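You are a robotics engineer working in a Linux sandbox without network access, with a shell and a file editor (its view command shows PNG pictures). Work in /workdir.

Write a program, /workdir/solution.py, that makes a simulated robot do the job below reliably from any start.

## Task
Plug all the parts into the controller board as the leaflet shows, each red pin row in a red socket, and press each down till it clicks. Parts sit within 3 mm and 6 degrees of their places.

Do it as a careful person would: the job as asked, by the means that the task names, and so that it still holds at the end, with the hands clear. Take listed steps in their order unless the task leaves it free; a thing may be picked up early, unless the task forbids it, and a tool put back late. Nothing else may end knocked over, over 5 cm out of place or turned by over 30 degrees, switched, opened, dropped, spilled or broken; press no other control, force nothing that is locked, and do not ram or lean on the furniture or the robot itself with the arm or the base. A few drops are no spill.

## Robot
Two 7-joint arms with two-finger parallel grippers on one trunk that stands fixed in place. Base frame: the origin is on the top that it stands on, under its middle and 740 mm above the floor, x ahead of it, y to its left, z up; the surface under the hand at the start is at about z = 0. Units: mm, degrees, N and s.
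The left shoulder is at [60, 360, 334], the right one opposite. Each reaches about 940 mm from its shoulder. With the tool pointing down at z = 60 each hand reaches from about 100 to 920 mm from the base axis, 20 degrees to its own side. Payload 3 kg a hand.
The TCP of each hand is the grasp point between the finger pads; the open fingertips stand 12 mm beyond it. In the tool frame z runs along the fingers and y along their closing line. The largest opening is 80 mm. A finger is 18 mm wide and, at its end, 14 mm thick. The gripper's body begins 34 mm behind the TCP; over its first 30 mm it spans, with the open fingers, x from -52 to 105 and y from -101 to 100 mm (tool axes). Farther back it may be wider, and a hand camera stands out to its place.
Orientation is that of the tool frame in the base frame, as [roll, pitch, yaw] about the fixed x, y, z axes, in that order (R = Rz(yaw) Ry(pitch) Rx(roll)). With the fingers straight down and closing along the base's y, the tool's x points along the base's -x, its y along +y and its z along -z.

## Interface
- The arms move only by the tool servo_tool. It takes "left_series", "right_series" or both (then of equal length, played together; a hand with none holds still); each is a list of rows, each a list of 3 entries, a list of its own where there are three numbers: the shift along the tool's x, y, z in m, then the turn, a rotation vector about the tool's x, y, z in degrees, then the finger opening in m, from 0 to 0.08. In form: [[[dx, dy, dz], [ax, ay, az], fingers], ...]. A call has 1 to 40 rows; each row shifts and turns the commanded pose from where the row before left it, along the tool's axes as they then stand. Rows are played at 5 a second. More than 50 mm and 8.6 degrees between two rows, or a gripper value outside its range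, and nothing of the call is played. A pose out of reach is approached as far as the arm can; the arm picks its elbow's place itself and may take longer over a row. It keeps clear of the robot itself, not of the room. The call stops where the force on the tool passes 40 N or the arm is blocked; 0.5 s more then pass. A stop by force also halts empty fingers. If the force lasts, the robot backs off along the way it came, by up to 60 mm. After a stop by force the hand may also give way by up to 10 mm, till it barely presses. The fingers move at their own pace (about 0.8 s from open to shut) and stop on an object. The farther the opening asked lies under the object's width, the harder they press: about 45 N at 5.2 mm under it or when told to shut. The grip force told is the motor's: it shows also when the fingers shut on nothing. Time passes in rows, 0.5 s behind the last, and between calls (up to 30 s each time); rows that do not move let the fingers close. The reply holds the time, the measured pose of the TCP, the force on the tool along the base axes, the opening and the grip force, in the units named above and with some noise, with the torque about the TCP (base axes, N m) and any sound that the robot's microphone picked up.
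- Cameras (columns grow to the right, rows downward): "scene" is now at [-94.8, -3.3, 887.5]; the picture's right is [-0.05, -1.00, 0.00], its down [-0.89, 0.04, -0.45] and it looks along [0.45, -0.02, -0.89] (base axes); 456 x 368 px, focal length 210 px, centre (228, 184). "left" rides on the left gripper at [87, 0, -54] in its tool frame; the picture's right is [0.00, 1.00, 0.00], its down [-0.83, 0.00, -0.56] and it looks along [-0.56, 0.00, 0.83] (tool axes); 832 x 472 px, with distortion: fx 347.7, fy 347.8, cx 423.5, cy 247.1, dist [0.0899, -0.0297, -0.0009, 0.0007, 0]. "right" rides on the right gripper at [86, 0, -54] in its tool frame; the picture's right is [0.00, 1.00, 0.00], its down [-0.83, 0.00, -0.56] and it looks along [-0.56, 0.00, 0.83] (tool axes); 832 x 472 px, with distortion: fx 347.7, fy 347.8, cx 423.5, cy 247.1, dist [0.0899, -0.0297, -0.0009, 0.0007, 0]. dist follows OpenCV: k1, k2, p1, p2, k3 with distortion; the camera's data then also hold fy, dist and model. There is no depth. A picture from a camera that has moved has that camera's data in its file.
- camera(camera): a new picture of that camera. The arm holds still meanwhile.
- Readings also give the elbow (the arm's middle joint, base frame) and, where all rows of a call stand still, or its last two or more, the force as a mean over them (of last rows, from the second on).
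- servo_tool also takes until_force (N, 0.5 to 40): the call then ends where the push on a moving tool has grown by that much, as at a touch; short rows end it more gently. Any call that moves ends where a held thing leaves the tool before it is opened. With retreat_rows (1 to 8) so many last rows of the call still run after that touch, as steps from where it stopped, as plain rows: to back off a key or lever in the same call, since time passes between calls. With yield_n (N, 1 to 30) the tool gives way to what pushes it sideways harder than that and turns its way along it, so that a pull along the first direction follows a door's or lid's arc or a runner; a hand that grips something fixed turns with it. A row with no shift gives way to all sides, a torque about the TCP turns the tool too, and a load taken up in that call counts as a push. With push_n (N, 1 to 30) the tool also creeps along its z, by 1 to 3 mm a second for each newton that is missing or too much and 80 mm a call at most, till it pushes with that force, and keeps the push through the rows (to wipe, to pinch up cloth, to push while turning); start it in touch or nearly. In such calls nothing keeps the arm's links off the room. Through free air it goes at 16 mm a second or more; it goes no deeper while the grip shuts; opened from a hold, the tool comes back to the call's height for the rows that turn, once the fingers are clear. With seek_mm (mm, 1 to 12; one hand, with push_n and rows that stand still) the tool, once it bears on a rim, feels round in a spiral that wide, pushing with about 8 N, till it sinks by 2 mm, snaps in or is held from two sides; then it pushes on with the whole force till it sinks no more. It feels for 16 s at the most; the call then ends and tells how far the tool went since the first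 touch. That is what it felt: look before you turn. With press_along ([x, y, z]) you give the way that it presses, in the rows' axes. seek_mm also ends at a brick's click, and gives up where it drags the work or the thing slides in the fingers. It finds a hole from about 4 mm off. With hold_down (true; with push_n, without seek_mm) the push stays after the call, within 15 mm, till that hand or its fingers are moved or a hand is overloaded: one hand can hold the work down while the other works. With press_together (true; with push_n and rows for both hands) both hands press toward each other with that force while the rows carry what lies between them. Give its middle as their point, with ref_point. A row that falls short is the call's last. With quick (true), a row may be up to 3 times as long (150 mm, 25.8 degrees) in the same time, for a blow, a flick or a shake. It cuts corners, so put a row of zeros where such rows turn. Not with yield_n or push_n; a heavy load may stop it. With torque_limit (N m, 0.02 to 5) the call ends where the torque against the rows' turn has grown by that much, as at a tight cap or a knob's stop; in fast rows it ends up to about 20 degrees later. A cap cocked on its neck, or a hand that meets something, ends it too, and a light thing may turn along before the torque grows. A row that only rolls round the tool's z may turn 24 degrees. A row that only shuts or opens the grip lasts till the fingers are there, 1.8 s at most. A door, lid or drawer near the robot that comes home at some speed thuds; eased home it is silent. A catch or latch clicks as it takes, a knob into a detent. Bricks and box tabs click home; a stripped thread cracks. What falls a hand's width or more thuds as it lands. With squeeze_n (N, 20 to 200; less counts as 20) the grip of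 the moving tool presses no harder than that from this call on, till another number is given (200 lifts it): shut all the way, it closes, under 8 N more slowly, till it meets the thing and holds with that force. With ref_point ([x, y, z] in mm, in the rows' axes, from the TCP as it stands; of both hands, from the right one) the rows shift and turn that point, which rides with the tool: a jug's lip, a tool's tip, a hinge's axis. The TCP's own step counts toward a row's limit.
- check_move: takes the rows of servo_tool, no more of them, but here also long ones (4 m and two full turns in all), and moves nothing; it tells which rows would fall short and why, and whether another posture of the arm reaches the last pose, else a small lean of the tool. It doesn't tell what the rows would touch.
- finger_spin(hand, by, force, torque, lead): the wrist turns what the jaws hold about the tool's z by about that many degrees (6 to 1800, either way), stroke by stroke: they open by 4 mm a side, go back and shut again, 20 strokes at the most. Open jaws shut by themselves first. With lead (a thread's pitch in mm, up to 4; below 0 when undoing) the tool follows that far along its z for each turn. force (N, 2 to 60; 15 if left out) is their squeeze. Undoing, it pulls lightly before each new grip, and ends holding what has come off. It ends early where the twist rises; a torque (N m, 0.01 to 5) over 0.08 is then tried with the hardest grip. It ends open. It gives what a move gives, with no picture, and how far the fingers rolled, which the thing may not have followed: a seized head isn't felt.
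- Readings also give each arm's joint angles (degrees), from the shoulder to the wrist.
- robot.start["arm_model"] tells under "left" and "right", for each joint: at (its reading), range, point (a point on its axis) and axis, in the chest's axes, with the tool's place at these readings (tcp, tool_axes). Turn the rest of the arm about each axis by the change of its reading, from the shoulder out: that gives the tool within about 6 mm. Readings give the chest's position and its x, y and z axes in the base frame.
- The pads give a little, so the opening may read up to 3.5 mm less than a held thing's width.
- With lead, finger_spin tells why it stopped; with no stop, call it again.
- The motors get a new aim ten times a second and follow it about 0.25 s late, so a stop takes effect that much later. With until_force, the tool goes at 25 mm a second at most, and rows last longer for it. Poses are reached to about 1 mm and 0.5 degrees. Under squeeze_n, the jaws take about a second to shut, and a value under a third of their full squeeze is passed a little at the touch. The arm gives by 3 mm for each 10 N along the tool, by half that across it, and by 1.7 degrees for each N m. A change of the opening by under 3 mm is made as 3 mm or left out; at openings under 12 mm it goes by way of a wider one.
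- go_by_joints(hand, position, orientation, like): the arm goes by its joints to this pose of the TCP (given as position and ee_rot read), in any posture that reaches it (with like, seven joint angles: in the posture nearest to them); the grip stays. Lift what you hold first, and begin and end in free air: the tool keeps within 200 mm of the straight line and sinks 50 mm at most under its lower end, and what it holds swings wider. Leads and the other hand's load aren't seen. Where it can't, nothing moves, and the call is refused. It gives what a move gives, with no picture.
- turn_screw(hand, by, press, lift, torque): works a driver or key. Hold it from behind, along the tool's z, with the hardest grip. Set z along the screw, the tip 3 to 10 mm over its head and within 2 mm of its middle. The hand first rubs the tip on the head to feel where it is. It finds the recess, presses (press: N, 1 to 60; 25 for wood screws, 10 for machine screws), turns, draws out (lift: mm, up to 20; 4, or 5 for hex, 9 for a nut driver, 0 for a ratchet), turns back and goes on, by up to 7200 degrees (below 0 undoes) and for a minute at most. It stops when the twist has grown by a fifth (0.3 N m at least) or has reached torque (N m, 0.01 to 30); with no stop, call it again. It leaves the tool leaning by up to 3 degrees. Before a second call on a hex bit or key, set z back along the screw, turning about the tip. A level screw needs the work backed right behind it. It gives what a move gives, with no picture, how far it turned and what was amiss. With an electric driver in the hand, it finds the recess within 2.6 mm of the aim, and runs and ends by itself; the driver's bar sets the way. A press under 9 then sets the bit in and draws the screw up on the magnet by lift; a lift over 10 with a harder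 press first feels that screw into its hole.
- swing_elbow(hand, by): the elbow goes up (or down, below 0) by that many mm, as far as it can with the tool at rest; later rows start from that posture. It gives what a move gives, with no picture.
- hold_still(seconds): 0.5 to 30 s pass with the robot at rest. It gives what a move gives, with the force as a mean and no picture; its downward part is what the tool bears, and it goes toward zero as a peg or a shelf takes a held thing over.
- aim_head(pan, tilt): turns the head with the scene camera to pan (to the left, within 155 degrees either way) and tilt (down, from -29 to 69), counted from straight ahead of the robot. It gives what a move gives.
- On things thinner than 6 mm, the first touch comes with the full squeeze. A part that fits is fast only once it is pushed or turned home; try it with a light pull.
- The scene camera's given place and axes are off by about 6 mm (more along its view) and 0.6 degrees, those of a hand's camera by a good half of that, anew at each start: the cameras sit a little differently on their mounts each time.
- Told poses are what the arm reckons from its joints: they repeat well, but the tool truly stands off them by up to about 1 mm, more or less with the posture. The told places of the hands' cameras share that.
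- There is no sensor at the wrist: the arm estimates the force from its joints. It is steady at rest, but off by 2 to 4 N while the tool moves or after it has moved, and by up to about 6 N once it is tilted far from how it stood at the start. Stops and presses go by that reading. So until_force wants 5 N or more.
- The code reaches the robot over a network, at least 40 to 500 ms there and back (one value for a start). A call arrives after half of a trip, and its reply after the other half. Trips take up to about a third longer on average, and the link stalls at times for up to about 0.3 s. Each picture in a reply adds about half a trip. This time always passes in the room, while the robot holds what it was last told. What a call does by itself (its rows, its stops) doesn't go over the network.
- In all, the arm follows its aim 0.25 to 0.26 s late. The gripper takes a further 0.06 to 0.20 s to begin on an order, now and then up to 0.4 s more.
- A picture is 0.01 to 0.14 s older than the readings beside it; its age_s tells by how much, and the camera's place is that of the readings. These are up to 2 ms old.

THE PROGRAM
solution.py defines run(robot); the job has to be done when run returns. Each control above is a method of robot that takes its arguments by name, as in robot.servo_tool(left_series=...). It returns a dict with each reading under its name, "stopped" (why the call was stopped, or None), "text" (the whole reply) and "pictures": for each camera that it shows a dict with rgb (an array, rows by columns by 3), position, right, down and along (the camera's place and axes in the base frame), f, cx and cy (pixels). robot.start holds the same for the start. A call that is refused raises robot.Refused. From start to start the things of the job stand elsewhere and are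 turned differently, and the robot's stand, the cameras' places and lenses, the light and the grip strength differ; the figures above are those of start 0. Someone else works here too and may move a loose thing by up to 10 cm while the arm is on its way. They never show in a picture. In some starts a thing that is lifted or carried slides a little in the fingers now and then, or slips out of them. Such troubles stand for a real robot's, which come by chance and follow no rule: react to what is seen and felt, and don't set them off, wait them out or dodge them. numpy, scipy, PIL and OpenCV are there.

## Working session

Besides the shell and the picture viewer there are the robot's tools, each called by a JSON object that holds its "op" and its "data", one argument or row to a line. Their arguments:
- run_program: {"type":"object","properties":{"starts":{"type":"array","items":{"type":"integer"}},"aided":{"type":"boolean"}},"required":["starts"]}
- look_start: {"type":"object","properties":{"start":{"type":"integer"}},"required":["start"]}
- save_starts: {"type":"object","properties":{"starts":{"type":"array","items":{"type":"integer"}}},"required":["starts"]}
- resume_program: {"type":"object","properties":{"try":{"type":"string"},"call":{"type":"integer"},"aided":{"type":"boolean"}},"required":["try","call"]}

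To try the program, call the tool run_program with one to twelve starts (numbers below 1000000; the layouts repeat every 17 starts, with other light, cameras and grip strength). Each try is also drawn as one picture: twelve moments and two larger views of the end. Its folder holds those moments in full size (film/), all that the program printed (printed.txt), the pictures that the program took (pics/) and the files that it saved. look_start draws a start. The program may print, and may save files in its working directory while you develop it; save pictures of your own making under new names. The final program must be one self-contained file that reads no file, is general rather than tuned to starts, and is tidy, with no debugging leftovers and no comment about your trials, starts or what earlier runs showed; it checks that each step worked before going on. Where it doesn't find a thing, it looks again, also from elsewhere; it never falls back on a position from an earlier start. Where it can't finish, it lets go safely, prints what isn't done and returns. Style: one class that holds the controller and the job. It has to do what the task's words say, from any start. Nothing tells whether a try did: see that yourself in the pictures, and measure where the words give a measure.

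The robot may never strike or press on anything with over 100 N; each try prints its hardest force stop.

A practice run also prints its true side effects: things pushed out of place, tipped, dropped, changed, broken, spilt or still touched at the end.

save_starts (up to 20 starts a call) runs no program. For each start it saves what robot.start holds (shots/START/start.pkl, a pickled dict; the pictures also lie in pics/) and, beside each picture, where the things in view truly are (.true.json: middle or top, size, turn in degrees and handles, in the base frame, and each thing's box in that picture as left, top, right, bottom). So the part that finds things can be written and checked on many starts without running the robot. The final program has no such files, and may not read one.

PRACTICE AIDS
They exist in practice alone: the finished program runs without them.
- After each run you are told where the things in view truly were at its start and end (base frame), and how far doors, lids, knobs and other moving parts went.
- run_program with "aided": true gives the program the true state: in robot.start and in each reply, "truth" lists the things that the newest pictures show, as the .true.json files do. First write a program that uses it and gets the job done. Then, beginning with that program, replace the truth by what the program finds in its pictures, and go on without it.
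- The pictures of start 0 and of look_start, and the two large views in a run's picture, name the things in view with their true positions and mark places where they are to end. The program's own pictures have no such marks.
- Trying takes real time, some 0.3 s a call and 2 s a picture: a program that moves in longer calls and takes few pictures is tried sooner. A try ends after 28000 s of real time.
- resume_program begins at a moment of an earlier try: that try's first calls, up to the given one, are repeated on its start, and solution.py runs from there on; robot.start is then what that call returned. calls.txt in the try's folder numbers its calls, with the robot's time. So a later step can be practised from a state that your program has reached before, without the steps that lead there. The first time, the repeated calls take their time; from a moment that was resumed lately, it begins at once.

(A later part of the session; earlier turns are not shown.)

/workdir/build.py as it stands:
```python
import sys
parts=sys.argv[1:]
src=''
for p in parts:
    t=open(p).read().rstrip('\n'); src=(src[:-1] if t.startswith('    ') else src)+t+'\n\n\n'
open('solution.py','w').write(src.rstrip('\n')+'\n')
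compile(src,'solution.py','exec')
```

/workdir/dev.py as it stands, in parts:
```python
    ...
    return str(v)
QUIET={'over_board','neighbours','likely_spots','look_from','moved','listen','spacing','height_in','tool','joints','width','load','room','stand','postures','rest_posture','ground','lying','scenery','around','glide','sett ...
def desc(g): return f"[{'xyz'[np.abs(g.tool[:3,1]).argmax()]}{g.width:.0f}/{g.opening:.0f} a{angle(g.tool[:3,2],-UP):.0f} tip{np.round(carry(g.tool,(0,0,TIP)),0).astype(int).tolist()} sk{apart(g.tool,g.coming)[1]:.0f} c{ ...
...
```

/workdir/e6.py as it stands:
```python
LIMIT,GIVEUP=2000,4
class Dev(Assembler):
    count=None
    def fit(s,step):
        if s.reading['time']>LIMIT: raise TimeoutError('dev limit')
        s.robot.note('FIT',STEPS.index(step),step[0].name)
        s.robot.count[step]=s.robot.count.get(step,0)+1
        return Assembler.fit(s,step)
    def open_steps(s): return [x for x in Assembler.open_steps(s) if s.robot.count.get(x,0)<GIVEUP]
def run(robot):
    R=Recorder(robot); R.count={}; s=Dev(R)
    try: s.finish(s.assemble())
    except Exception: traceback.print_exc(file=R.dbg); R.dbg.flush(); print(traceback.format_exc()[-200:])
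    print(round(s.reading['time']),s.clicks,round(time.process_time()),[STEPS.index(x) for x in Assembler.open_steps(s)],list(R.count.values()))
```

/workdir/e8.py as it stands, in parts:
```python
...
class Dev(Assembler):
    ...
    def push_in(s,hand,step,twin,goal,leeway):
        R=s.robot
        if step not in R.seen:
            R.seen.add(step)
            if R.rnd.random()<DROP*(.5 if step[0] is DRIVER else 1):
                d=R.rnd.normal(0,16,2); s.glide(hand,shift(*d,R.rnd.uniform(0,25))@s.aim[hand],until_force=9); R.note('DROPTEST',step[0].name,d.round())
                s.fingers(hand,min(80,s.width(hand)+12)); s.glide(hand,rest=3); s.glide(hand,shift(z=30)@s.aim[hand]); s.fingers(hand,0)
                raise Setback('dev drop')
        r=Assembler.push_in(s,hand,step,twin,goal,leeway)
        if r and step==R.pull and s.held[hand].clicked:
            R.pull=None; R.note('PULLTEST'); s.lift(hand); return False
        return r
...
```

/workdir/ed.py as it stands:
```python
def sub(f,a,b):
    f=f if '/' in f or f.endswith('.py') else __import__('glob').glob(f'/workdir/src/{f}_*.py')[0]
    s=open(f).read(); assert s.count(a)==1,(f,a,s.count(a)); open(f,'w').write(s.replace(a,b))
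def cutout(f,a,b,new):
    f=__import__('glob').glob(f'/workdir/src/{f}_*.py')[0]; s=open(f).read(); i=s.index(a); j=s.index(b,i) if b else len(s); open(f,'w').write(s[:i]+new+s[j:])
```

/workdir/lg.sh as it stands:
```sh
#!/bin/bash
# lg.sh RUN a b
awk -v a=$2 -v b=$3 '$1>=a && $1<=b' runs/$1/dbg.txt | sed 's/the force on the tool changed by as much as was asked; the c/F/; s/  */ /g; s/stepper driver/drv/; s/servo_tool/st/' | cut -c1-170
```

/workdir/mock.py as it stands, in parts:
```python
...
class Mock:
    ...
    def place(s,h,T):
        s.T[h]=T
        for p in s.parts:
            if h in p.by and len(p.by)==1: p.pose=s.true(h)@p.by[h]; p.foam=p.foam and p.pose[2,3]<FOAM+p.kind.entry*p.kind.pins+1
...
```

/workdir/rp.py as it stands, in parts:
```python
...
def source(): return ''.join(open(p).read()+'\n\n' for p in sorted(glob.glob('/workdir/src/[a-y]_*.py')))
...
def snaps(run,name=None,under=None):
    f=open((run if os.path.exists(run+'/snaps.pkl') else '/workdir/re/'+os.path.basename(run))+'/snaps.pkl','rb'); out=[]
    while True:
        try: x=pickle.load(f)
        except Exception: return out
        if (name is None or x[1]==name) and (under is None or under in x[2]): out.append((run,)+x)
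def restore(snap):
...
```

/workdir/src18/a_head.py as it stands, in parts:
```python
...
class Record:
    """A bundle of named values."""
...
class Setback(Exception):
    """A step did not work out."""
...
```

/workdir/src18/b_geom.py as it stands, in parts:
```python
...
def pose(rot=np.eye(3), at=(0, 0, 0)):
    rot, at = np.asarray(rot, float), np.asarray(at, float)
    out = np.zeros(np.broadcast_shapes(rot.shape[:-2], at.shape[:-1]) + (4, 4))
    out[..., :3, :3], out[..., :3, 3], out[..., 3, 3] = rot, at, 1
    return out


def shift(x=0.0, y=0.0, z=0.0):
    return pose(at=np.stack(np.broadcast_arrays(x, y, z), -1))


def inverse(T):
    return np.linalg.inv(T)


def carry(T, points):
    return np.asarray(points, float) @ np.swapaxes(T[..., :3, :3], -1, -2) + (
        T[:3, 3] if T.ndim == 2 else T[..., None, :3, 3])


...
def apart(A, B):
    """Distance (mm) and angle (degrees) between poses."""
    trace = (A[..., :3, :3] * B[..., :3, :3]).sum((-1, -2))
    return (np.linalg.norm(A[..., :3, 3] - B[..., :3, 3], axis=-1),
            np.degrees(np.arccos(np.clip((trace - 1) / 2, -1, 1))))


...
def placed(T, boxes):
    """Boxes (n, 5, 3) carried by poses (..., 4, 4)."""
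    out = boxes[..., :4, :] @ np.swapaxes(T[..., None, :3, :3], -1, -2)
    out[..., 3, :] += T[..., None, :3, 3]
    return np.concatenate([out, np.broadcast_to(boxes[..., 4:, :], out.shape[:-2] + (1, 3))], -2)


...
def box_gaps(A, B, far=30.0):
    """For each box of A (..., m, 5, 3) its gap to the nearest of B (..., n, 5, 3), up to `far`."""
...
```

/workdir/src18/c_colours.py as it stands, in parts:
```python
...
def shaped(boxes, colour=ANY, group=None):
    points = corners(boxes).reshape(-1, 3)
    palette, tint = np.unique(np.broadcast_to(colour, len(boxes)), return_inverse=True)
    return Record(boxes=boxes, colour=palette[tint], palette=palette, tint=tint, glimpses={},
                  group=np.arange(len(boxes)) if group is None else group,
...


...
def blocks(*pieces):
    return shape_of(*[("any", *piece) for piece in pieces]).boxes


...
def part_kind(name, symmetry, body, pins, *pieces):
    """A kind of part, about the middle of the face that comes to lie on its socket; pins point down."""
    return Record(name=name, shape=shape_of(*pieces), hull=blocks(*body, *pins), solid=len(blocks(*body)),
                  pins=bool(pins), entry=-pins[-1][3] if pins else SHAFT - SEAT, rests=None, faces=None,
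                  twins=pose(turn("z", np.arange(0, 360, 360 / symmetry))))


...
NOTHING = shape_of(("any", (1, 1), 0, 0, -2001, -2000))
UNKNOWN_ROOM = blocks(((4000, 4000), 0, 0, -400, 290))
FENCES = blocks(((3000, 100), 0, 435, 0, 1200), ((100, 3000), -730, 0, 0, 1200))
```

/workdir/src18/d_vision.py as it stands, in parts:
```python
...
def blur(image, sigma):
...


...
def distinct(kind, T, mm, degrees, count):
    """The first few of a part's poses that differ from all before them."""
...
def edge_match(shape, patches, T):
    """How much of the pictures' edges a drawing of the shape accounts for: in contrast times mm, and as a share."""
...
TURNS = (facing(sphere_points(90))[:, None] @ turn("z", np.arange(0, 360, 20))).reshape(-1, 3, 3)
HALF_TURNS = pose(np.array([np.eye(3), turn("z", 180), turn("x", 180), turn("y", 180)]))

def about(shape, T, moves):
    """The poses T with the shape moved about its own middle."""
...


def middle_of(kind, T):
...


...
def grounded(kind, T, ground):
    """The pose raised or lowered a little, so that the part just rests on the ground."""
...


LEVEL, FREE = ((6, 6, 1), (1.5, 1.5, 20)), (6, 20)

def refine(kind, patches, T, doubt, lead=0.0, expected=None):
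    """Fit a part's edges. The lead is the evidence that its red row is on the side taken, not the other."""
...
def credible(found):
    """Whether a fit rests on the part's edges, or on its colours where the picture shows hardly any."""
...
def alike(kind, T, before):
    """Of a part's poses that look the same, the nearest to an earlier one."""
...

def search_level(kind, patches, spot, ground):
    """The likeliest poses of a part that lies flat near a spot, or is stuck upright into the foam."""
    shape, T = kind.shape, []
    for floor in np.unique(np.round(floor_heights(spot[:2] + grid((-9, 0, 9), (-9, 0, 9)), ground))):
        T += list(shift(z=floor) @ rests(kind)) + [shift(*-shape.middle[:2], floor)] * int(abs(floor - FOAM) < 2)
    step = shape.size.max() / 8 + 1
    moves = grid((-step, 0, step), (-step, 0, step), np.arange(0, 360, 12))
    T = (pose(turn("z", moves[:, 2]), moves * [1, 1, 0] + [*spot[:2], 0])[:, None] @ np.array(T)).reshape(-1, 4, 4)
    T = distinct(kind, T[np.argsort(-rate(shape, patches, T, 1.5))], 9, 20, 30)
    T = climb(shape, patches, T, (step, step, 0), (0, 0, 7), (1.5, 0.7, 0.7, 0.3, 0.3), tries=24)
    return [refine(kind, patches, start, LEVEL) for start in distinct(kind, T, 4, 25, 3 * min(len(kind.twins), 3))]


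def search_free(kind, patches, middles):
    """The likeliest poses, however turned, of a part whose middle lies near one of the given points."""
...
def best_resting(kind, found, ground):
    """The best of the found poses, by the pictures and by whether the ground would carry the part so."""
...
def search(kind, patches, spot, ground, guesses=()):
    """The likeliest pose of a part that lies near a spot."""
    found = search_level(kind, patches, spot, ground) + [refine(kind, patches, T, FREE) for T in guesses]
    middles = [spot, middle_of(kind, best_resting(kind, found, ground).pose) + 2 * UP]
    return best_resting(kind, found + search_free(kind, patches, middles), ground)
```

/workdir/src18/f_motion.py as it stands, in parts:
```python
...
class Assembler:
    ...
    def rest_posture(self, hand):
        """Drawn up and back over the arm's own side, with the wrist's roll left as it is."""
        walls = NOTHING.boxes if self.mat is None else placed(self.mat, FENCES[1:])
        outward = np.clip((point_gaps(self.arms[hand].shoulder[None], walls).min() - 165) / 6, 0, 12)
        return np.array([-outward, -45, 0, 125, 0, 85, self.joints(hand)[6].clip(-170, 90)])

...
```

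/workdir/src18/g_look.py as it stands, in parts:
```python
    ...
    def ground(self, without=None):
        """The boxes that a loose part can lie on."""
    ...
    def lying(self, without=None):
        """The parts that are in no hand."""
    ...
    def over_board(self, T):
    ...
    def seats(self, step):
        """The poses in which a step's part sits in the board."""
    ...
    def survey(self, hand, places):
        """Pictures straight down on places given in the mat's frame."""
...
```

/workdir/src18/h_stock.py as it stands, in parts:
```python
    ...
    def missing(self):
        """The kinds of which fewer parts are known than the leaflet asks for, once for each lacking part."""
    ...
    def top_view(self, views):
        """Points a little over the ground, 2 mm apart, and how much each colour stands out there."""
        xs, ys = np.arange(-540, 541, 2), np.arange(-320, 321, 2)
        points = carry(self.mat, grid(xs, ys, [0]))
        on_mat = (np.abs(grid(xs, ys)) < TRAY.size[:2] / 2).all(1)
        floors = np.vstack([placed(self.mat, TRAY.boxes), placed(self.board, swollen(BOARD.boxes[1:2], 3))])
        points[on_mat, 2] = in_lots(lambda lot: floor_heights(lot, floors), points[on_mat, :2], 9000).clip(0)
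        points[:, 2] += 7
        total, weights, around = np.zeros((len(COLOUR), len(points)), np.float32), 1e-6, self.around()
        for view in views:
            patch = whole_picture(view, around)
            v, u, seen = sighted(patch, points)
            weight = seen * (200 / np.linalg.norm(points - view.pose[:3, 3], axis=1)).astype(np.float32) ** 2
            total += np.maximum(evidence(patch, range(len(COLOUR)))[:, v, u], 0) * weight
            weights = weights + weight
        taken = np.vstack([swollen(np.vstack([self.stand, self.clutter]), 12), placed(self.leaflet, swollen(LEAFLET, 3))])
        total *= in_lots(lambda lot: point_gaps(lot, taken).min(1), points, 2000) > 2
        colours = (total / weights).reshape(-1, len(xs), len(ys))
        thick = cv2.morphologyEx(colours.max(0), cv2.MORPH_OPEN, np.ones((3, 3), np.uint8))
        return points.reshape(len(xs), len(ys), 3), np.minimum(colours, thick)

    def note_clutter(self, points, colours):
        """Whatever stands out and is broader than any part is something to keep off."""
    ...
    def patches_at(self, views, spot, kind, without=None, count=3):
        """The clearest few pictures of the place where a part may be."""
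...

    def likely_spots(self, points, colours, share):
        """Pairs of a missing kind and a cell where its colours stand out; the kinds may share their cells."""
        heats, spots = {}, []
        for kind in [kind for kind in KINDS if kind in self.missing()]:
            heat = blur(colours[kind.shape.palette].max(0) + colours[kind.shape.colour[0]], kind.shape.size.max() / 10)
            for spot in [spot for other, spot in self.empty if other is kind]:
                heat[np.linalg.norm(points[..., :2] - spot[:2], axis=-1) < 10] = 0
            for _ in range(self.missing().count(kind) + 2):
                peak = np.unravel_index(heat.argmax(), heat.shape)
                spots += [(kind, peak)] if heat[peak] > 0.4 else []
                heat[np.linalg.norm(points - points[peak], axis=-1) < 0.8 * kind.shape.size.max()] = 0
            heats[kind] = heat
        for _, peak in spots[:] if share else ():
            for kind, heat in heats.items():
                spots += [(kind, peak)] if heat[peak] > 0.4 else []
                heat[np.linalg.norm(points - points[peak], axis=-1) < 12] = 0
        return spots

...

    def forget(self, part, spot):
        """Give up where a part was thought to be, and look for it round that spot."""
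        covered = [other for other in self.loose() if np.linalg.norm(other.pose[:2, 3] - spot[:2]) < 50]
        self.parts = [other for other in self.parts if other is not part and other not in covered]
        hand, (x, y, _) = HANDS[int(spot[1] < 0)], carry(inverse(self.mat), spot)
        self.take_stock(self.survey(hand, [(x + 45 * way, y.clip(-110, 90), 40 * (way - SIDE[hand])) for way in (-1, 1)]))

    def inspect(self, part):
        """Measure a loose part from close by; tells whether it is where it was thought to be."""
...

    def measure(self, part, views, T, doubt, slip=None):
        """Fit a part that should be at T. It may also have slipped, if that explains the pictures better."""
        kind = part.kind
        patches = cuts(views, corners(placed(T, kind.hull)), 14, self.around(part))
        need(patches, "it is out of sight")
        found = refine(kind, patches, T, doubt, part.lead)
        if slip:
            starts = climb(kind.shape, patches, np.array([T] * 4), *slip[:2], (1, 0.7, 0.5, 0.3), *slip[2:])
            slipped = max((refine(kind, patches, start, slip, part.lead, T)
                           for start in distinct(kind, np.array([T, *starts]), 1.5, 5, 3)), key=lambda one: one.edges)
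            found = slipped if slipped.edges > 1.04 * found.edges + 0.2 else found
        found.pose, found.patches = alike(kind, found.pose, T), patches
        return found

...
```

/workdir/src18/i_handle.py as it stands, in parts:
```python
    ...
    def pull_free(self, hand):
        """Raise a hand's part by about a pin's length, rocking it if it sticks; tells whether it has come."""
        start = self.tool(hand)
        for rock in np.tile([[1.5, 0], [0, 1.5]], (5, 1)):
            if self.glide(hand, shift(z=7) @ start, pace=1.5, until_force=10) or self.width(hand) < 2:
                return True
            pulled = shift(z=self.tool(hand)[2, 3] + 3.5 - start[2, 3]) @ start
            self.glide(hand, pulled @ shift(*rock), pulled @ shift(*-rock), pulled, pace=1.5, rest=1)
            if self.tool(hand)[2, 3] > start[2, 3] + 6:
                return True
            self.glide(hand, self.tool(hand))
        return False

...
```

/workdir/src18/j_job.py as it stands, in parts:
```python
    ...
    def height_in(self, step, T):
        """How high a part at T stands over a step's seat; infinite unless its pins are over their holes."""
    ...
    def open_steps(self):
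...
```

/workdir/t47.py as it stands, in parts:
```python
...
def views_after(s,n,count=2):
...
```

View /tmp/a.png

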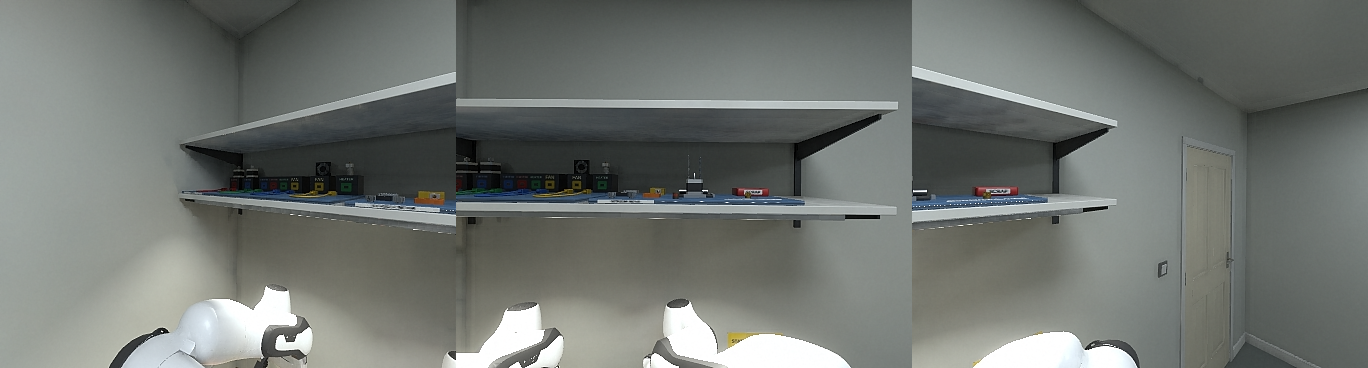

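```bash
cd /workdir; export OMP_NUM_THREADS=1 OPENBLAS_NUM_THREADS=1; cat > t53.py <<'E'
# stands: tight vs slip fits
from rp import *
exec(source())
np.set_printoptions(suppress=True,linewidth=200,precision=1)
n=0
for run in (sorted(glob.glob('runs/018_*'))+sorted(glob.glob('runs/017_*')))[int(sys.argv[1])::2]:
    for sn in snaps(run,'stands'):
        try: s,(part,views),k=restore(sn)
        except Exception: continue
        seat=alike(part.kind,s.seats(part.step)[0],part.pose); part.lead=min(part.lead,30); n+=1
        a=s.measure(part,views,seat,((.7,.7,1.5),1.5)); b=s.measure(part,views,seat,((.7,.7,1.5),1.5),(3,8))
        ha,hb=s.height_in(part.step,a.pose),s.height_in(part.step,b.pose)
        if max(ha,hb)>1.45 or not credible(b): print(run[-2:],sn[1],part.kind.name[:9],len(views),'clk' if part.clicked else '---','tight h%.1f e%.0f sh%.2f'%(ha,a.edges,a.share),(inverse(seat)@a.pose)[:3,3],'%.0f'%apart(seat,a.pose)[1],'| slip h%.1f e%.0f sh%.2f'%(hb,b.edges,b.share),(inverse(seat)@b.pose)[:3,3],'%.0f'%apart(seat,b.pose)[1],flush=True)
print(n)
E
python3 t53.py 0 > /tmp/o1.txt & python3 t53.py 1 > /tmp/o2.txt; wait; sort /tmp/o1.txt /tmp/o2.txt
```

```text
102
121
41 495 processor 1 --- tight h1.2 e34 sh0.37 [-1.5 -0.5  0.5] 4 | slip h3.8 e46 sh0.48 [-0.7 -0.6  3.3] 11
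41 517 processor 2 --- tight h2.7 e63 sh0.62 [ 0.9 -0.5  2.2] 8 | slip h3.2 e69 sh0.68 [ 0.9 -0.5  2.4] 10
41 537 processor 2 --- tight h2.7 e65 sh0.62 [1.3 0.  2.1] 8 | slip h3.1 e71 sh0.67 [1.4 0.  2.3] 9
41 553 processor 2 --- tight h2.7 e67 sh0.60 [2.2 0.  2.2] 8 | slip hinf e75 sh0.66 [2.4 0.1 2.5] 9
41 91 stepper d 1 --- tight h0.2 e12 sh0.25 [ 0.1 -0.8  0.1] 0 | slip hinf e26 sh0.49 [ 3.  -1.  -0.9] 2
41 97 stepper d 2 --- tight h0.3 e13 sh0.21 [ 0.3 -0.3  0.2] 1 | slip hinf e37 sh0.57 [ 3.8 -1.2 -2.6] 1
42 784 blue fuse 1 clk tight h0.3 e4 sh0.40 [ 0.3 -0.   0.3] 0 | slip h3.4 e5 sh0.43 [-1.7  0.   0.4] 10
42 937 short ter 1 clk tight h0.5 e9 sh0.52 [0.4 0.1 0.5] 0 | slip h1.7 e10 sh0.55 [0.4 0.8 1.7] 2
42 985 short ter 1 clk tight h0.9 e8 sh0.45 [ 0.6 -0.2  0.9] 0 | slip h1.6 e9 sh0.47 [0.6 0.1 1.6] 2
44 378 card read 1 --- tight h0.8 e17 sh0.45 [-0.3  0.9  0.8] 2 | slip h3.5 e28 sh0.61 [-0.3  1.6  3.3] 11
44 580 blue fuse 1 clk tight h0.4 e8 sh0.42 [0.4 0.  0.4] 0 | slip h1.7 e9 sh0.45 [-0.7 -0.6  1. ] 5
44 673 red fuse 1 clk tight h0.1 e5 sh0.43 [-0.4  0.2 -0.3] 0 | slip h1.9 e6 sh0.48 [-0.3  1.   0.1] 6
44 825 short ter 1 clk tight h0.3 e11 sh0.52 [-0.6  0.3 -0.3] 1 | slip h2.2 e13 sh0.63 [-0.6  0.1  0.4] 7
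44 871 long term 1 clk tight h1.0 e24 sh0.49 [-0.  -0.6  1. ] 1 | slip h1.8 e28 sh0.54 [-0.3 -1.2  1.8] 3
49 838 blue fuse 1 clk tight h0.2 e15 sh0.47 [-0.1  0.3  0.2] 0 | slip hinf e17 sh0.48 [-2.   0.4  0.3] 15
49 882 red fuse 1 clk tight h0.1 e7 sh0.44 [ 0.1  0.1 -0. ] 0 | slip h1.8 e8 sh0.48 [1.  1.2 1. ] 5
49 952 short ter 1 clk tight h0.9 e11 sh0.53 [-0.2  0.1  0.9] 0 | slip h2.6 e12 sh0.58 [-0.2  1.   2.6] 2
51 100 stepper d 1 clk tight h0.8 e11 sh0.32 [-0.4 -0.1  0.8] 1 | slip h2.3 e11 sh0.33 [-1.5 -0.1  2.3] 3
51 236 stepper d 2 --- tight h0.6 e1 sh0.01 [-1.  -0.4  0.2] 2 | slip hinf e45 sh0.61 [ 4.9  2.  -3. ] 1
53 1146 red fuse 3 clk tight h0.5 e19 sh0.53 [-0.6  0.5  0.4] 1 | slip h3.0 e21 sh0.54 [0.9 0.9 0.3] 9
53 1152 red fuse 2 clk tight h0.6 e22 sh0.60 [-0.5  0.5  0.4] 2 | slip h3.0 e23 sh0.60 [0.7 1.  0.2] 9
53 85 stepper d 1 clk tight h0.2 e23 sh0.30 [ 0.2 -0.7  0.2] 0 | slip h2.0 e43 sh0.58 [ 0.9 -0.8 -0.2] 6
54 953 relay 1 --- tight h0.6 e-9 sh-0.25 [-0.6 -0.1  0.6] 1 | slip hinf e11 sh0.18 [-1.6  2.3  2.9] 12
54 984 relay 2 --- tight h0.5 e21 sh0.40 [-0.8  1.5 -0.5] 2 | slip hinf e23 sh0.43 [-1.   2.  -0.5] 2
55 603 card read 1 --- tight h0.5 e10 sh0.24 [ 0.8 -0.8 -0.1] 2 | slip hinf e26 sh0.40 [ 0.9 -1.3  3.9] 14
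55 609 card read 2 --- tight h0.7 e18 sh0.31 [ 0.6 -1.1  0.7] 2 | slip hinf e41 sh0.62 [ 0.6 -0.3  2.5] 15
56 530 card read 1 --- tight h1.1 e30 sh0.35 [-0.1 -1.2  0.5] 3 | slip h4.3 e55 sh0.48 [-0.2 -1.9  3.5] 13
56 596 processor 1 clk tight h1.2 e36 sh0.56 [0.7 0.1 1.2] 1 | slip h2.8 e38 sh0.58 [1.9 0.2 2.8] 1
57 222 stepper d 1 --- tight h0.1 e12 sh0.32 [ 1.  -0.7 -1.5] 0 | slip hinf e14 sh0.36 [ 3.8 -0.9  1.2] 4
57 228 stepper d 2 --- tight h0.1 e8 sh0.16 [ 0.3 -0.7 -2.1] 0 | slip hinf e34 sh0.60 [ 4.  -0.7  0.6] 2
60 107 stepper d 2 clk tight h1.5 e23 sh0.48 [ 0.1 -0.7  1.5] 2 | slip h1.6 e25 sh0.52 [ 0.2 -0.6  1.6] 4
60 1192 short ter 1 clk tight h0.7 e11 sh0.59 [-0.4  0.2  0.7] 1 | slip h2.2 e12 sh0.64 [-0.5  0.9  2.2] 2
60 99 stepper d 1 clk tight h0.5 e18 sh0.46 [ 0.  -0.1  0.5] 1 | slip h1.6 e19 sh0.49 [0.2 0.  1.1] 5
```

```bash
cd /workdir && cat ed.py && cat > /tmp/e.py <<'E'
from ed import *
# shelf
sub('c','''UNKNOWN_ROOM = blocks(((4000, 4000), 0, 0, -400, 290))
FENCES = blocks(((3000, 100), 0, 435, 0, 1200), ((100, 3000), -730, 0, 0, 1200))''',
'''UNKNOWN_ROOM = blocks(((4000, 4000), 0, 0, -400, 290), ((4000, 4000), 0, 0, 895, 1200))
# Round the mat: the wall behind it, the shelf over it and the wall to its left
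FENCES = blocks(((3000, 100), 0, 435, 0, 1200), ((3000, 400), 0, 250, 895, 1200), ((100, 3000), -730, 0, 0, 1200))''')
sub('f','FENCES[1:]','FENCES[2:]')
# lookalikes
sub('c','rests=None, faces=None,\n','rests=None, faces=None,\n')
sub('d','''def search_level(''','''def right_way_up(kind, patches, found):
    """A fit, or the same with the pins on another side of the body if that explains more of the edges."""
    if len(kind.twins) == 1:
        return found
    body = shaped(kind.hull[:kind.solid])
    turns = about(body, np.eye(4), pose(QUARTER_TURNS[np.abs(np.abs(QUARTER_TURNS) @ body.size - body.size).max(1) < 3]))
    poses = found.pose @ distinct(kind, turns, 1, 5, 24)
    edges = [edge_match(kind.shape, patches, T)[0] for T in poses]
    return refine(kind, patches, poses[np.argmax(edges)], SNUG) if max(edges) > 1.03 * found.edges + 1.2 else found


def search_level(''')
sub('d','''HALF_TURNS = pose(''','''QUARTER_TURNS = Rotation.create_group("O").as_matrix()
HALF_TURNS = pose(''')
sub('d','LEVEL, FREE = ((6, 6, 1), (1.5, 1.5, 20)), (6, 20)','''# How far off a pose may be, in mm and in degrees
LEVEL, FREE, SNUG = ((6, 6, 1), (1.5, 1.5, 20)), (6, 20), ((0.7, 0.7, 1.5), 1.5)''')
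sub('d','''    return best_resting(kind, found + search_free(kind, patches, middles), ground)''',
'''    return right_way_up(kind, patches, best_resting(kind, found + search_free(kind, patches, middles), ground))''')
sub('h','''    def measure(self, part, views, T, doubt, slip=None):
        """Fit a part that should be at T. It may also have slipped, if that explains the pictures better."""''',
'''    def measure(self, part, views, T, doubt, slip=None, better=1.04):
        """Fit a part that should be at T. It may also have slipped, if that explains the pictures so much better."""''')
sub('h','''            found = slipped if slipped.edges > 1.04 * found.edges + 0.2 else found
''','''            found = right_way_up(kind, patches, slipped if slipped.edges > better * found.edges + 0.2 else found)
''')
# wider top view
sub('h','np.arange(-540, 541, 2), np.arange(-320, 321, 2)','np.arange(-680, 681, 2), np.arange(-320, 321, 2)')
cutout('h','    def likely_spots(','    def forget(','''    def likely_spots(self, points, colours, tried):
        """New pairs of a missing kind and a cell where its colours stand out, in or near the mat above all."""
        heats, spots = {}, []
        far = np.maximum(np.abs(carry(inverse(self.mat), points)[..., :2]) - TRAY.size[:2] / 2, 0).max(-1)
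        for kind in [kind for kind in KINDS if kind in self.missing()]:
            heat = blur(colours[kind.shape.palette].max(0) + colours[kind.shape.colour[0]], kind.shape.size.max() / 10)
            heat = (heat - 0.4) / (1 + (far / 120) ** 2)
            for other, spot in self.empty + [(other, points[peak]) for other, peak in tried]:
                if other is kind:
                    heat[np.linalg.norm(points[..., :2] - spot[:2], axis=-1) < 10] = 0
            for _ in range(self.missing().count(kind) + 2):
                peak = np.unravel_index(heat.argmax(), heat.shape)
                spots += [(kind, peak)] if heat[peak] > 0 else []
                heat[np.linalg.norm(points - points[peak], axis=-1) < 0.8 * kind.shape.size.max()] = 0
            heats[kind] = heat
        for _, peak in spots[:] if tried or len(self.missing()) < 6 else ():
            for kind, heat in heats.items():
                spots += [(kind, peak)] if heat[peak] > 0 else []
                heat[np.linalg.norm(points - points[peak], axis=-1) < 12] = 0
        return spots

    def in_socket(self, step, patches):
        """The best fit of a step's part if it stands in its socket, pressed home or not."""
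        return max((refine(step[0], patches, shift(z=z) @ self.seats(step)[0], SNUG) for z in (0, step[0].entry - 1)),
                   key=lambda found: found.edges)

    def note_part(self, kind, T):
        """Add a part if one of its kind is missing and no other is in that place."""
        others = np.vstack([NOTHING.boxes, *[placed(part.pose, part.kind.hull) for part in self.lying()]])
        if kind in self.missing() and box_gaps(placed(T, kind.hull), others).min() > -2:
            self.parts.append(Record(kind=kind, pose=alike(kind, T, self.board), lead=0.0, grip=None, hold=None,
                                     step=None, fast=False, pressed=False, tries=0))

    def take_stock(self, views, first=False):
        """Add the missing parts that the pictures show, the surest first."""
        tried = {}
        if first:
            self.note_clutter(*self.top_view(views))
        for least, spill in ((22, 0.35), (14, 0.7), (9, 1.5)):
            if not self.missing():
                return
            points, colours = self.top_view(views)
            for kind, peak in self.likely_spots(points, colours, tried):
                patches = self.patches_at(views, points[peak], kind)
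                tried[kind, peak] = patches and search(kind, patches, points[peak], self.ground())
            offers = [(kind, found) for (kind, _), found in tried.items() if found]
            for kind, found in sorted(offers, key=lambda offer: -offer[1].edges - offer[1].score / 60):
                if found.edges > least and found.spill < min(spill, found.mean + 0.4):
                    self.note_part(kind, found.pose)
            for step in [step for step in self.open_steps() if step[0] in self.missing() and not first]:
                patches = self.patches_at(views, middle_of(step[0], self.seats(step)[0]), step[0])
                found = patches and self.in_socket(step, patches)
                if found and found.share > 0.5:
                    self.note_part(step[0], found.pose)

''')
E
echo
```

```text
def sub(f,a,b):
    f=f if '/' in f or f.endswith('.py') else __import__('glob').glob(f'/workdir/src/{f}_*.py')[0]
    s=open(f).read(); assert s.count(a)==1,(f,a,s.count(a)); open(f,'w').write(s.replace(a,b))
def cutout(f,a,b,new):
    f=__import__('glob').glob(f'/workdir/src/{f}_*.py')[0]; s=open(f).read(); i=s.index(a); j=s.index(b,i) if b else len(s); open(f,'w').write(s[:i]+new+s[j:])
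```

```bash
cd /workdir && python3 - <<'E'
s=open('/tmp/e.py').read()
a=s.index("            for step in [step for step in self.open_steps() if step[0] in self.missing() and not first]:")
b=s.index("''')",a)
s=s[:a]+"\n"+s[b:]
s=s.replace('''            self.note_clutter(*self.top_view(views))
''','''            self.note_clutter(*self.top_view(views))
        for step in [step for step in self.open_steps() if step[0] in self.missing() and not first]:
            patches = self.patches_at(views, middle_of(step[0], self.seats(step)[0]), step[0])
            found = patches and self.in_socket(step, patches)
            if found and found.share > 0.52 and found.mean > -0.3:
                self.note_part(step[0], found.pose)
''')
s+='''
sub('h',"""        part.pose, part.lead = grounded(kind, alike(kind, found.pose, part.pose), self.ground()), found.lead
        return True
""","""        part.pose, part.lead = grounded(kind, alike(kind, found.pose, part.pose), self.ground()), found.lead
        for step in self.open_steps():
            if step[0] is kind and apart(self.seats(step)[0], found.pose)[0] < kind.entry + 3:
                standing = self.in_socket(step, patches)
                part.pose = standing.pose if 1.25 * standing.edges > found.edges else part.pose
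        return True
""")
sub('g',"""            wide += self.survey(hand, [(-250 * side, -90, -60 * side), (-230 * side, 90, 0)]
                                + self.random.normal(0, jitter, (2, 3)))
""","""            places = [(-250 * side, -90, -60 * side), (-230 * side, 90, 0)] + [(-450 * side, 30, 0)] * (jitter > 0)
            wide += self.survey(hand, self.random.normal(places, jitter))
""")
sub('i',"""            part.pressed = False
            raise Setback("it sticks fast")
""","""            part.fast, part.pressed = self.over_board(part.pose), False
            raise Setback("it sticks fast")
        part.fast = part.pressed = False
""")
sub('j',"""        if height() > entry + leeway:
            return False
""","""        too_low = step[0].pins and height() < entry - 2.5 - leeway
        if self.clicks == clicks and (too_low or height() > entry + leeway):
            return False
""")
sub('j',"""        part.clicked = self.clicks > clicks
        if not part.clicked:
""","""        part.fast = self.clicks > clicks
        if not part.fast:
""")
sub('j',"return part.clicked or self.height_in","return part.fast or self.height_in")
sub('j',"found = self.measure(part, views, seat, ((0.7, 0.7, 1.5), 1.5), (3, 8))","found = self.measure(part, views, seat, SNUG, (3, 8), 1.25 if part.fast else 1.04)")
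sub('j',"part.clicked |= self.clicks > clicks","part.fast |= self.clicks > clicks")
sub('j',"if height < 1.6 and (part.clicked or attempt > 1):","if part.fast and height < (1.6 if attempt < 2 else 2.1):")
sub('j',"(attempt or not part.clicked)","(attempt or not part.fast)")
sub('j',"part.step, part.clicked, part.pressed = None, False, True","part.step, part.fast, part.pressed = None, False, True")
'''
open('/tmp/e.py','w').write(s)
E
PYTHONPATH=. python3 /tmp/e.py && grep -n clicked src/*.py dev.py e*.py | head; sed -i 's/held\[hand\].clicked/held[hand].fast/' e8.py; sed -i "s/QUIET={'over_board',/QUIET={'over_board','note_part','in_socket',/" dev.py; sed -n '/def take_stock/,/def forget/p' src/h_stock.py
```

```text
e8.py:20:        if r and step==R.pull and s.held[hand].clicked:
    def take_stock(self, views, first=False):
        """Add the missing parts that the pictures show, the surest first."""
        tried = {}
        if first:
            self.note_clutter(*self.top_view(views))
        for step in [step for step in self.open_steps() if step[0] in self.missing() and not first]:
            patches = self.patches_at(views, middle_of(step[0], self.seats(step)[0]), step[0])
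            found = patches and self.in_socket(step, patches)
            if found and found.share > 0.52 and found.mean > -0.3:
                self.note_part(step[0], found.pose)
        for least, spill in ((22, 0.35), (14, 0.7), (9, 1.5)):
            if not self.missing():
                return
            points, colours = self.top_view(views)
            for kind, peak in self.likely_spots(points, colours, tried):
                patches = self.patches_at(views, points[peak], kind)
                tried[kind, peak] = patches and search(kind, patches, points[peak], self.ground())
            offers = [(kind, found) for (kind, _), found in tried.items() if found]
            for kind, found in sorted(offers, key=lambda offer: -offer[1].edges - offer[1].score / 60):
                if found.edges > least and found.spill < min(spill, found.mean + 0.4):
                    self.note_part(kind, found.pose)

    def forget(self, part, spot):
```

```bash
cd /workdir && export OMP_NUM_THREADS=1 OPENBLAS_NUM_THREADS=1; (for a in "54 40" "58 346" "56 1051"; do set -- $a; python3 t46.py 018_start$1 $2 | tail -1 | cut -c1-900; done) > /tmp/o1.txt 2>&1 & (python3 t46.py 018_start59 40 | tail -1 | cut -c1-900; python3 t46.py 018_start60 927 | tail -1; cat > t54.py <<'E'
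from rp import *
exec(source())
from t47 import views_after
np.set_printoptions(suppress=True,linewidth=200,precision=2)
for arg in sys.argv[1:]:
    S,n=arg.split(':')
    for sn in snaps(f'runs/{S}','inspect'):
        if sn[1]==int(n):
            s,a,k=restore(sn); part=a[0]; V=views_after(s,sn[1]); s.close_views=lambda spot:V; s.forget=lambda *a:None
            print(arg,part.kind.name,s.inspect(part),part.pose[:3,3],part.pose[:3,2],[round(float(s.height_in(st,part.pose)),1) for st in STEPS if st[0] is part.kind])
E
python3 t54.py 018_start56:755 018_start54:853 018_start60:660 018_start56:990 018_start60:860; grep -E "inspect relay" runs/018_start{54,60}/dbg.txt | cut -c1-120 ) > /tmp/o2.txt 2>&1; wait; cat /tmp/o1.txt /tmp/o2.txt
```

```text
[('display', [247.0, 162.0, 17.0]), ('relay', [449.0, -203.0, 23.0]), ('long ter', [299.0, -252.0, 19.0]), ('card rea', [437.0, -380.0, 6.0]), ('stepper ', [434.0, 269.0, 8.0]), ('short te', [324.0, -392.0, 6.0]), ('knob', [245.0, -252.0, 18.0]), ('red fuse', [355.0, -238.0, 20.0]), ('stepper ', [411.0, 140.0, 19.0]), ('processo', [303.0, 168.0, 19.0]), ('short te', [211.0, -279.0, 16.0]), ('stepper ', [364.0, 277.0, 8.0]), ('stepper ', [353.0, 141.0, 19.0]), ('blue fus', [355.0, -282.0, 19.0])]
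[('stepper ', [328.0, 611.0, 13.0])]
[('blue fus', [339.0, -9.0, 32.0]), ('long ter', [299.0, -152.0, 19.0]), ('short te', [102.0, -204.0, 6.0]), ('red fuse', [355.0, -138.0, 18.0]), ('short te', [325.0, -302.0, 7.0]), ('knob', [246.0, -152.0, 18.0])]
[('display', [208.0, 159.0, 13.0]), ('processo', [286.0, 189.0, 20.0]), ('relay', [416.0, -200.0, 19.0]), ('long ter', [299.0, -203.0, 19.0]), ('card rea', [415.0, -265.0, 19.0]), ('stepper ', [447.0, 3.0, 19.0]), ('stepper ', [181.0, 286.0, 8.0]), ('red fuse', [449.0, -153.0, 13.0]), ('short te', [154.0, -247.0, 6.0]), ('blue fus', [340.0, -155.0, 12.0]), ('short te', [299.0, -268.0, 19.0]), ('stepper ', [350.0, 342.0, 9.0]), ('stepper ', [353.0, 190.0, 18.0]), ('knob', [245.0, -202.0, 18.0])]
[('blue fus', [337.0, 89.0, 33.0]), ('long ter', [186.0, -24.0, 13.0]), ('red fuse', [432.0, 157.0, 13.0]), ('short te', [152.0, -202.0, 7.0]), ('short te', [378.0, -182.0, 7.0]), ('knob', [245.0, -52.0, 19.0])]
018_start56:755 relay True [ 363.12 -101.57   40.91] [-0.   -0.21 -0.98] [inf]
018_start54:853 relay True [ 365.48 -177.23   31.56] [ 0.04 -0.93 -0.37] [inf]
018_start60:660 relay True [365.99  23.2   32.95] [-0.   -0.9  -0.43] [inf]
018_start56:990 blue fuse True [339.55  -8.53  32.21] [0.   0.01 1.  ] [0.3]
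018_start60:860 blue fuse True [337.08  89.11  32.77] [-0.    0.01  1.  ] [0.7]
runs/018_start54/dbg.txt: 804 1521.1    inspect relay <[449.2, -202.5, 23.5] z[-0.75, 0.66, -0.01] y141> lead0 True (3)
runs/018_start54/dbg.txt: 859 1630.7    inspect relay <[366.5, -200.4, 22.3] z[-0.05, 0.93, 0.37] y-177> lead0 True (3)
runs/018_start54/dbg.txt: 992 1866.0    inspect relay <[379.3, -134.5, 57.1] z[-0.0, -0.01, -1.0] y-1> lead0 True (3)
runs/018_start60/dbg.txt: 630  974.9    inspect relay <[415.4, -50.4, 19.6] z[-0.01, 0.01, 1.0] y-90> lead0 True (3)
runs/018_start60/dbg.txt: 666 1026.3    inspect relay <[365.9, 6.6, 38.6] z[-0.01, 0.43, -0.9] y90> lead0 True (3)
runs/018_start60/dbg.txt: 713 1115.4    inspect relay <[393.1, -35.5, 32.4] z[0.0, -1.0, 0.0] y-137> lead0 True (3)
```

```bash
cd /workdir && ./lg.sh 018_start60 1021 1150 | grep -v "measure\|board\|! st F" | cut -c1-150; ./lg.sh 018_start59 700 800 | grep -v "board\|! st F" | cut -c1-150; python3 t24.py 018_start59 706 720 | cut -c1-150
```

```text
1021 1681.7 take_stock [view view] -> None (4.4)
1021 1681.7 forget blue fuse [299.1, -55.5, 28.3] -> None (4.6)
1021 1681.7 inspect blue fuse <[299.1, -55.5, 31.3] z[-0.01, -0.0, -1.0] y-0> lead0 False (6)
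1021 1681.7 locate SETBACK it is nowhere to be seen
1021 1681.7 fit SETBACK it is nowhere to be seen
1021 1681.7 FIT 8 blue fuse
1028 1695.3 inspect blue fuse <[300.4, -51.9, 19.6] z[0.05, -0.04, -1.0] y-2> lead0 True (2)
1028 1695.3 choose_grip blue fuse left [x4/15 a178 tip[0, 1, 2] sk0 c0.9] (17)
1035 1722.2 reach None FAIL [-0. 0.4 -4. ]
1037 1725.5 grasp SETBACK the fingers do not get hold of it
1037 1725.5 pick_up SETBACK the fingers do not get hold of it
1037 1725.5 fit SETBACK the fingers do not get hold of it
1037 1725.5 FIT 9 red fuse
1043 1731.9 inspect red fuse <[432.1, 157.3, 12.4] z[-0.81, -0.58, 0.05] y-143> lead0 True (2)
1043 1731.9 choose_grip red fuse left [y18/26 a85 tip[2, 0, -6] sk3 c3.3] (26)
1051 1769.0 reach -0.83 dz 1.4
1052 1770.0 grasp left w 17.6 40.6 F [0.3, 0.5, 2.8] short [0.2, -0.3, 0.0]
1057 1775.2 choose_meeting left [y18/29 a2 tip[1, 0, 9] sk0 c1.6] (3)
1067 1792.3 reach dz 0.0
1068 1793.3 grasp right w 17.9 39.8 F [2.8, -3.5, 1.1] short [0.5, 0.4, 1.1]
1074 1799.2 hand_over left [red fuse 22 5] -> right (4.9)
1089 1822.2 press 15 from [-0.1, 0.8, 6.0] to [-0.3, 0.6, 5.4] F [4.1, 0.1, 6.0]
1090 1839.4 seek 1.5 from [-0.3, 0.6, 5.4] to [-0.1, 0.7, 3.8] F [-2.1, -1.4, 10.5]
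1092 1841.4 ! st None heard: snap
1093 1842.2 press 35 click from [-0.1, 0.7, 3.8] to [-0.0, 1.1, -0.2] F [0.0, -0.3, 4.1]
1093 1842.2 push_in True click from [0.3, 0.7, 45.0] to [-0.0, 1.1, -0.2] F [0.0, -0.3, 4.1]
1097 1846.4 stands red fuse [view] -> 0.28 (0.3)
1097 1846.4 FIT 10 short terminal plug
1106 1861.2 inspect short terminal plug <[151.6, -202.3, 6.7] z[-0.74, 0.67, 0.01] y-132> lead0 True (3)
1106 1861.2 choose_grip short terminal plug left [z20/33 a90 tip[1, -2, 3] sk0 c1.5] (18)
1113 1889.7 reach None dz 0.0
1114 1890.9 grasp left w 18.7 39.4 F [0.1, -0.5, 2.5] short [-0.6, 0.0, 0.6]
1117 1896.2 fit SETBACK it has to be laid down where the fingers have more room
1123 1909.5 put_down left -> None (0.7)
1123 1909.5 FIT 10 short terminal plug
1131 1920.9 inspect short terminal plug <[377.5, -181.9, 6.7] z[-0.7, 0.71, -0.0] y-135> lead0 True (2)
1131 1920.9 choose_grip short terminal plug right [x15/26 a90 tip[0, 4, 4] sk0 c1.4] (9)
1139 1941.4 reach 0.42 dz 0.3
1140 1942.7 grasp right w 14.0 40.5 F [-1.0, 0.0, 2.3] short [0.3, -0.5, -0.3]
1145 1948.1 choose_meeting right [x15/27 a1 tip[0, -10, 3] sk0 c0.8] (3)
 700 1188.3 inspect processor <[286.1, 189.9, 19.3] z[0.0, 0.01, 1.0] y180> lead1820 True (3)
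 700 1188.3 choose_grip processor right [y18/25 a1 tip[0, 0, 1] sk0 c1.4] (2)
 706 1200.5 measure 1 d [0.2, -0.1, 0.0] 0.6 deg e36.0 sh0.58 m2.0 sp0.0 seen1.04 lead3519
 710 1207.0 reach 1.26 dz 0.0
 711 1208.0 grasp right w 17.1 23.9 F [-0.5, 0.6, 2.1] short [0.5, -0.2, -0.4]
 744 1260.0 lift SETBACK it sticks fast
 744 1260.0 pick_up SETBACK it sticks fast
 744 1260.0 fit SETBACK it sticks fast
 744 1260.0 FIT 5 processor
 750 1265.5 inspect processor <[285.4, 189.7, 22.4] z[-0.0, -0.01, 1.0] y-180> lead1671 True (3)
 750 1265.5 choose_grip processor right [y18/24 a2 tip[-1, 0, 1] sk0 c1.3] (2)
 754 1272.9 measure 1 d [0.0, -0.2, 0.0] 0.5 deg e28.6 sh0.45 m2.1 sp0.0 seen1.02 lead3320
 757 1278.0 reach None dz 0.0
 758 1279.0 grasp right w 17.1 23.9 F [-0.2, 0.5, 4.7] short [-0.1, -0.0, -0.0]
 781 1310.6 measure 1 d [0.2, -0.0, -0.1] 0.8 deg e70.5 sh0.65 m0.0 sp0.2 seen1.05 lead3942
 784 1315.6 measure 1 d [-0.0, -0.1, 0.0] 0.2 deg e46.0 sh0.55 m0.2 sp0.3 seen1.05 lead4521
 794 1328.8 press 15 from [0.1, 0.5, 5.0] to [-0.2, 0.4, 3.6] F [2.3, 0.4, 3.9]
 797 1331.8 ! st None heard: snap
 798 1332.6 press 35 click from [-0.2, 0.4, 3.6] to [-0.7, 0.2, -0.0] F [0.4, -1.0, 5.2]
 798 1332.6 push_in True click from [0.7, -1.1, 45.4] to [-0.7, 0.2, -0.0] F [0.4, -1.0, 5.2]
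706 cam right
707 1202.0 se r 1 [-0.3, -0.7, -0.0]  [287.3, 189.1, 82.8] [180, -1, -180] F [-0.6, -0.9, 2.3] w 24.8  
708 1204.6 se r 10 [-0.0, -0.0, 46.0] {'until_force': 9} [286.9, 189.5, 36.7] [180, -1, -180] F [-0.2, -0.8, 3.5] w 24.8  
709 1206.2 se r 5 [-0.0, 0.0, 6.8] {'until_force': 6} [287.1, 189.9, 31.6] [-180, -1, -180] F [-0.8, -1.7, 6.6] w 25.2  
710 1207.0 se r 1 [0.0, -0.0, -2.8]  [286.9, 189.7, 32.1] [-180, -1, -180] F [-0.6, -0.2, 2.0] w 24.8  
711 1208.0 se r 1 [0, 0, 0]  [286.9, 190.0, 32.2] [180, -1, -180] F [-0.5, 0.6, 2.1] w 17.1  
712 1209.4 se r 5 [-0.4, 0.2, -6.6] {'until_force': 10} [286.9, 190.0, 32.3] [180, -1, -180] F [-0.5, 0.1, 2.1] w 17.1 stopped in row 4 (right hand): 
713 1211.9 se r 9 [0.0, 0.0, -3.5]  [286.8, 189.9, 32.5] [180, -1, -180] F [1.1, 7.1, -7.7] w 17.1  
714 1212.7 se r 1 [0.1, -0.1, 3.3]  [286.8, 189.9, 32.6] [180, -1, -180] F [1.4, 4.0, 2.1] w 17.1  
715 1214.2 se r 5 [-0.0, 0.1, -6.7] {'until_force': 10} [286.8, 189.9, 32.6] [180, -1, -180] F [-0.6, 0.3, 2.2] w 17.1 stopped in row 4 (right hand): 
716 1216.6 se r 9 [-0.1, 0.1, -3.5]  [286.9, 189.9, 32.9] [180, 0, -180] F [3.2, 6.5, -9.3] w 17.1  
717 1217.4 se r 1 [-0.0, -0.1, 3.2]  [286.9, 189.9, 33.0] [180, -1, -180] F [-1.0, 2.4, 2.1] w 17.1  
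718 1218.9 se r 5 [0.1, 0.1, -6.3] {'until_force': 10} [286.9, 189.9, 33.1] [180, -1, -180] F [-0.9, -0.2, 2.2] w 17.1 stopped in row 4 (right hand): 
719 1221.2 se r 9 [0.0, 0.1, -3.5]  [286.8, 189.8, 33.3] [180, -1, -180] F [0.9, 6.7, -7.6] w 17.1  
720 1222.0 se r 1 [0.1, -0.2, 3.3]  [286.8, 189.9, 33.3] [180, -1, -180] F [1.5, 3.5, 2.0] w 17.1  
```

```bash
cd /workdir && export OMP_NUM_THREADS=1 OPENBLAS_NUM_THREADS=1; PYTHONPATH=. python3 - <<'E'
from ed import *
sub('i','np.tile([[1.5, 0], [0, 1.5]], (5, 1))','np.tile([[1.5, 0], [0, 1.5]], (10, 1))')
sub('e6.py','LIMIT,GIVEUP=2000,4','LIMIT,GIVEUP=2500,7')
E
python3 build.py src/[a-y]_*.py dev.py e6.py; cat smoke.py | head -20; (python3 smoke.py 21 1500 > /tmp/o1.txt 2>&1 & python3 smoke.py 30 1500 > /tmp/o2.txt 2>&1; wait); tail -3 /tmp/o1.txt /tmp/o2.txt
```

```text
# runs the built solution.py (as the runner loads it) on the mock; argv: layout, sim-time limit
import sys,os,runpy
from rp import *
exec(source()); exec(open('mock.py').read())
S=int(sys.argv[1]); s,V,truth=cached(S); P=pickle.load(open(f'cache/{S}_parts.pkl','rb')); KN={k.name:k for k in KINDS}
D=pickle.load(open(f'cache/{S}.pkl','rb')); st=Replay(D['run']).start; s.board=s.mat=upright(shift(z=-s.mat[2,3])@s.mat)
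m=Mock(st,s.mat,s.leaflet,[(KN[n],grounded(KN[n],T,s.ground())) for n,T in P['parts']],seed=S)
G=runpy.run_path('solution.py'); os.makedirs(f'mock/{S}',exist_ok=True); os.chdir(f'mock/{S}'); os.system('rm -f snap_*')
G['run'].__globals__.update(G)
if len(sys.argv)>2: G['run'].__globals__['LIMIT']=float(sys.argv[2])
G['run'](m); print(S,m.log)
tail: option used in invalid context -- 3
```

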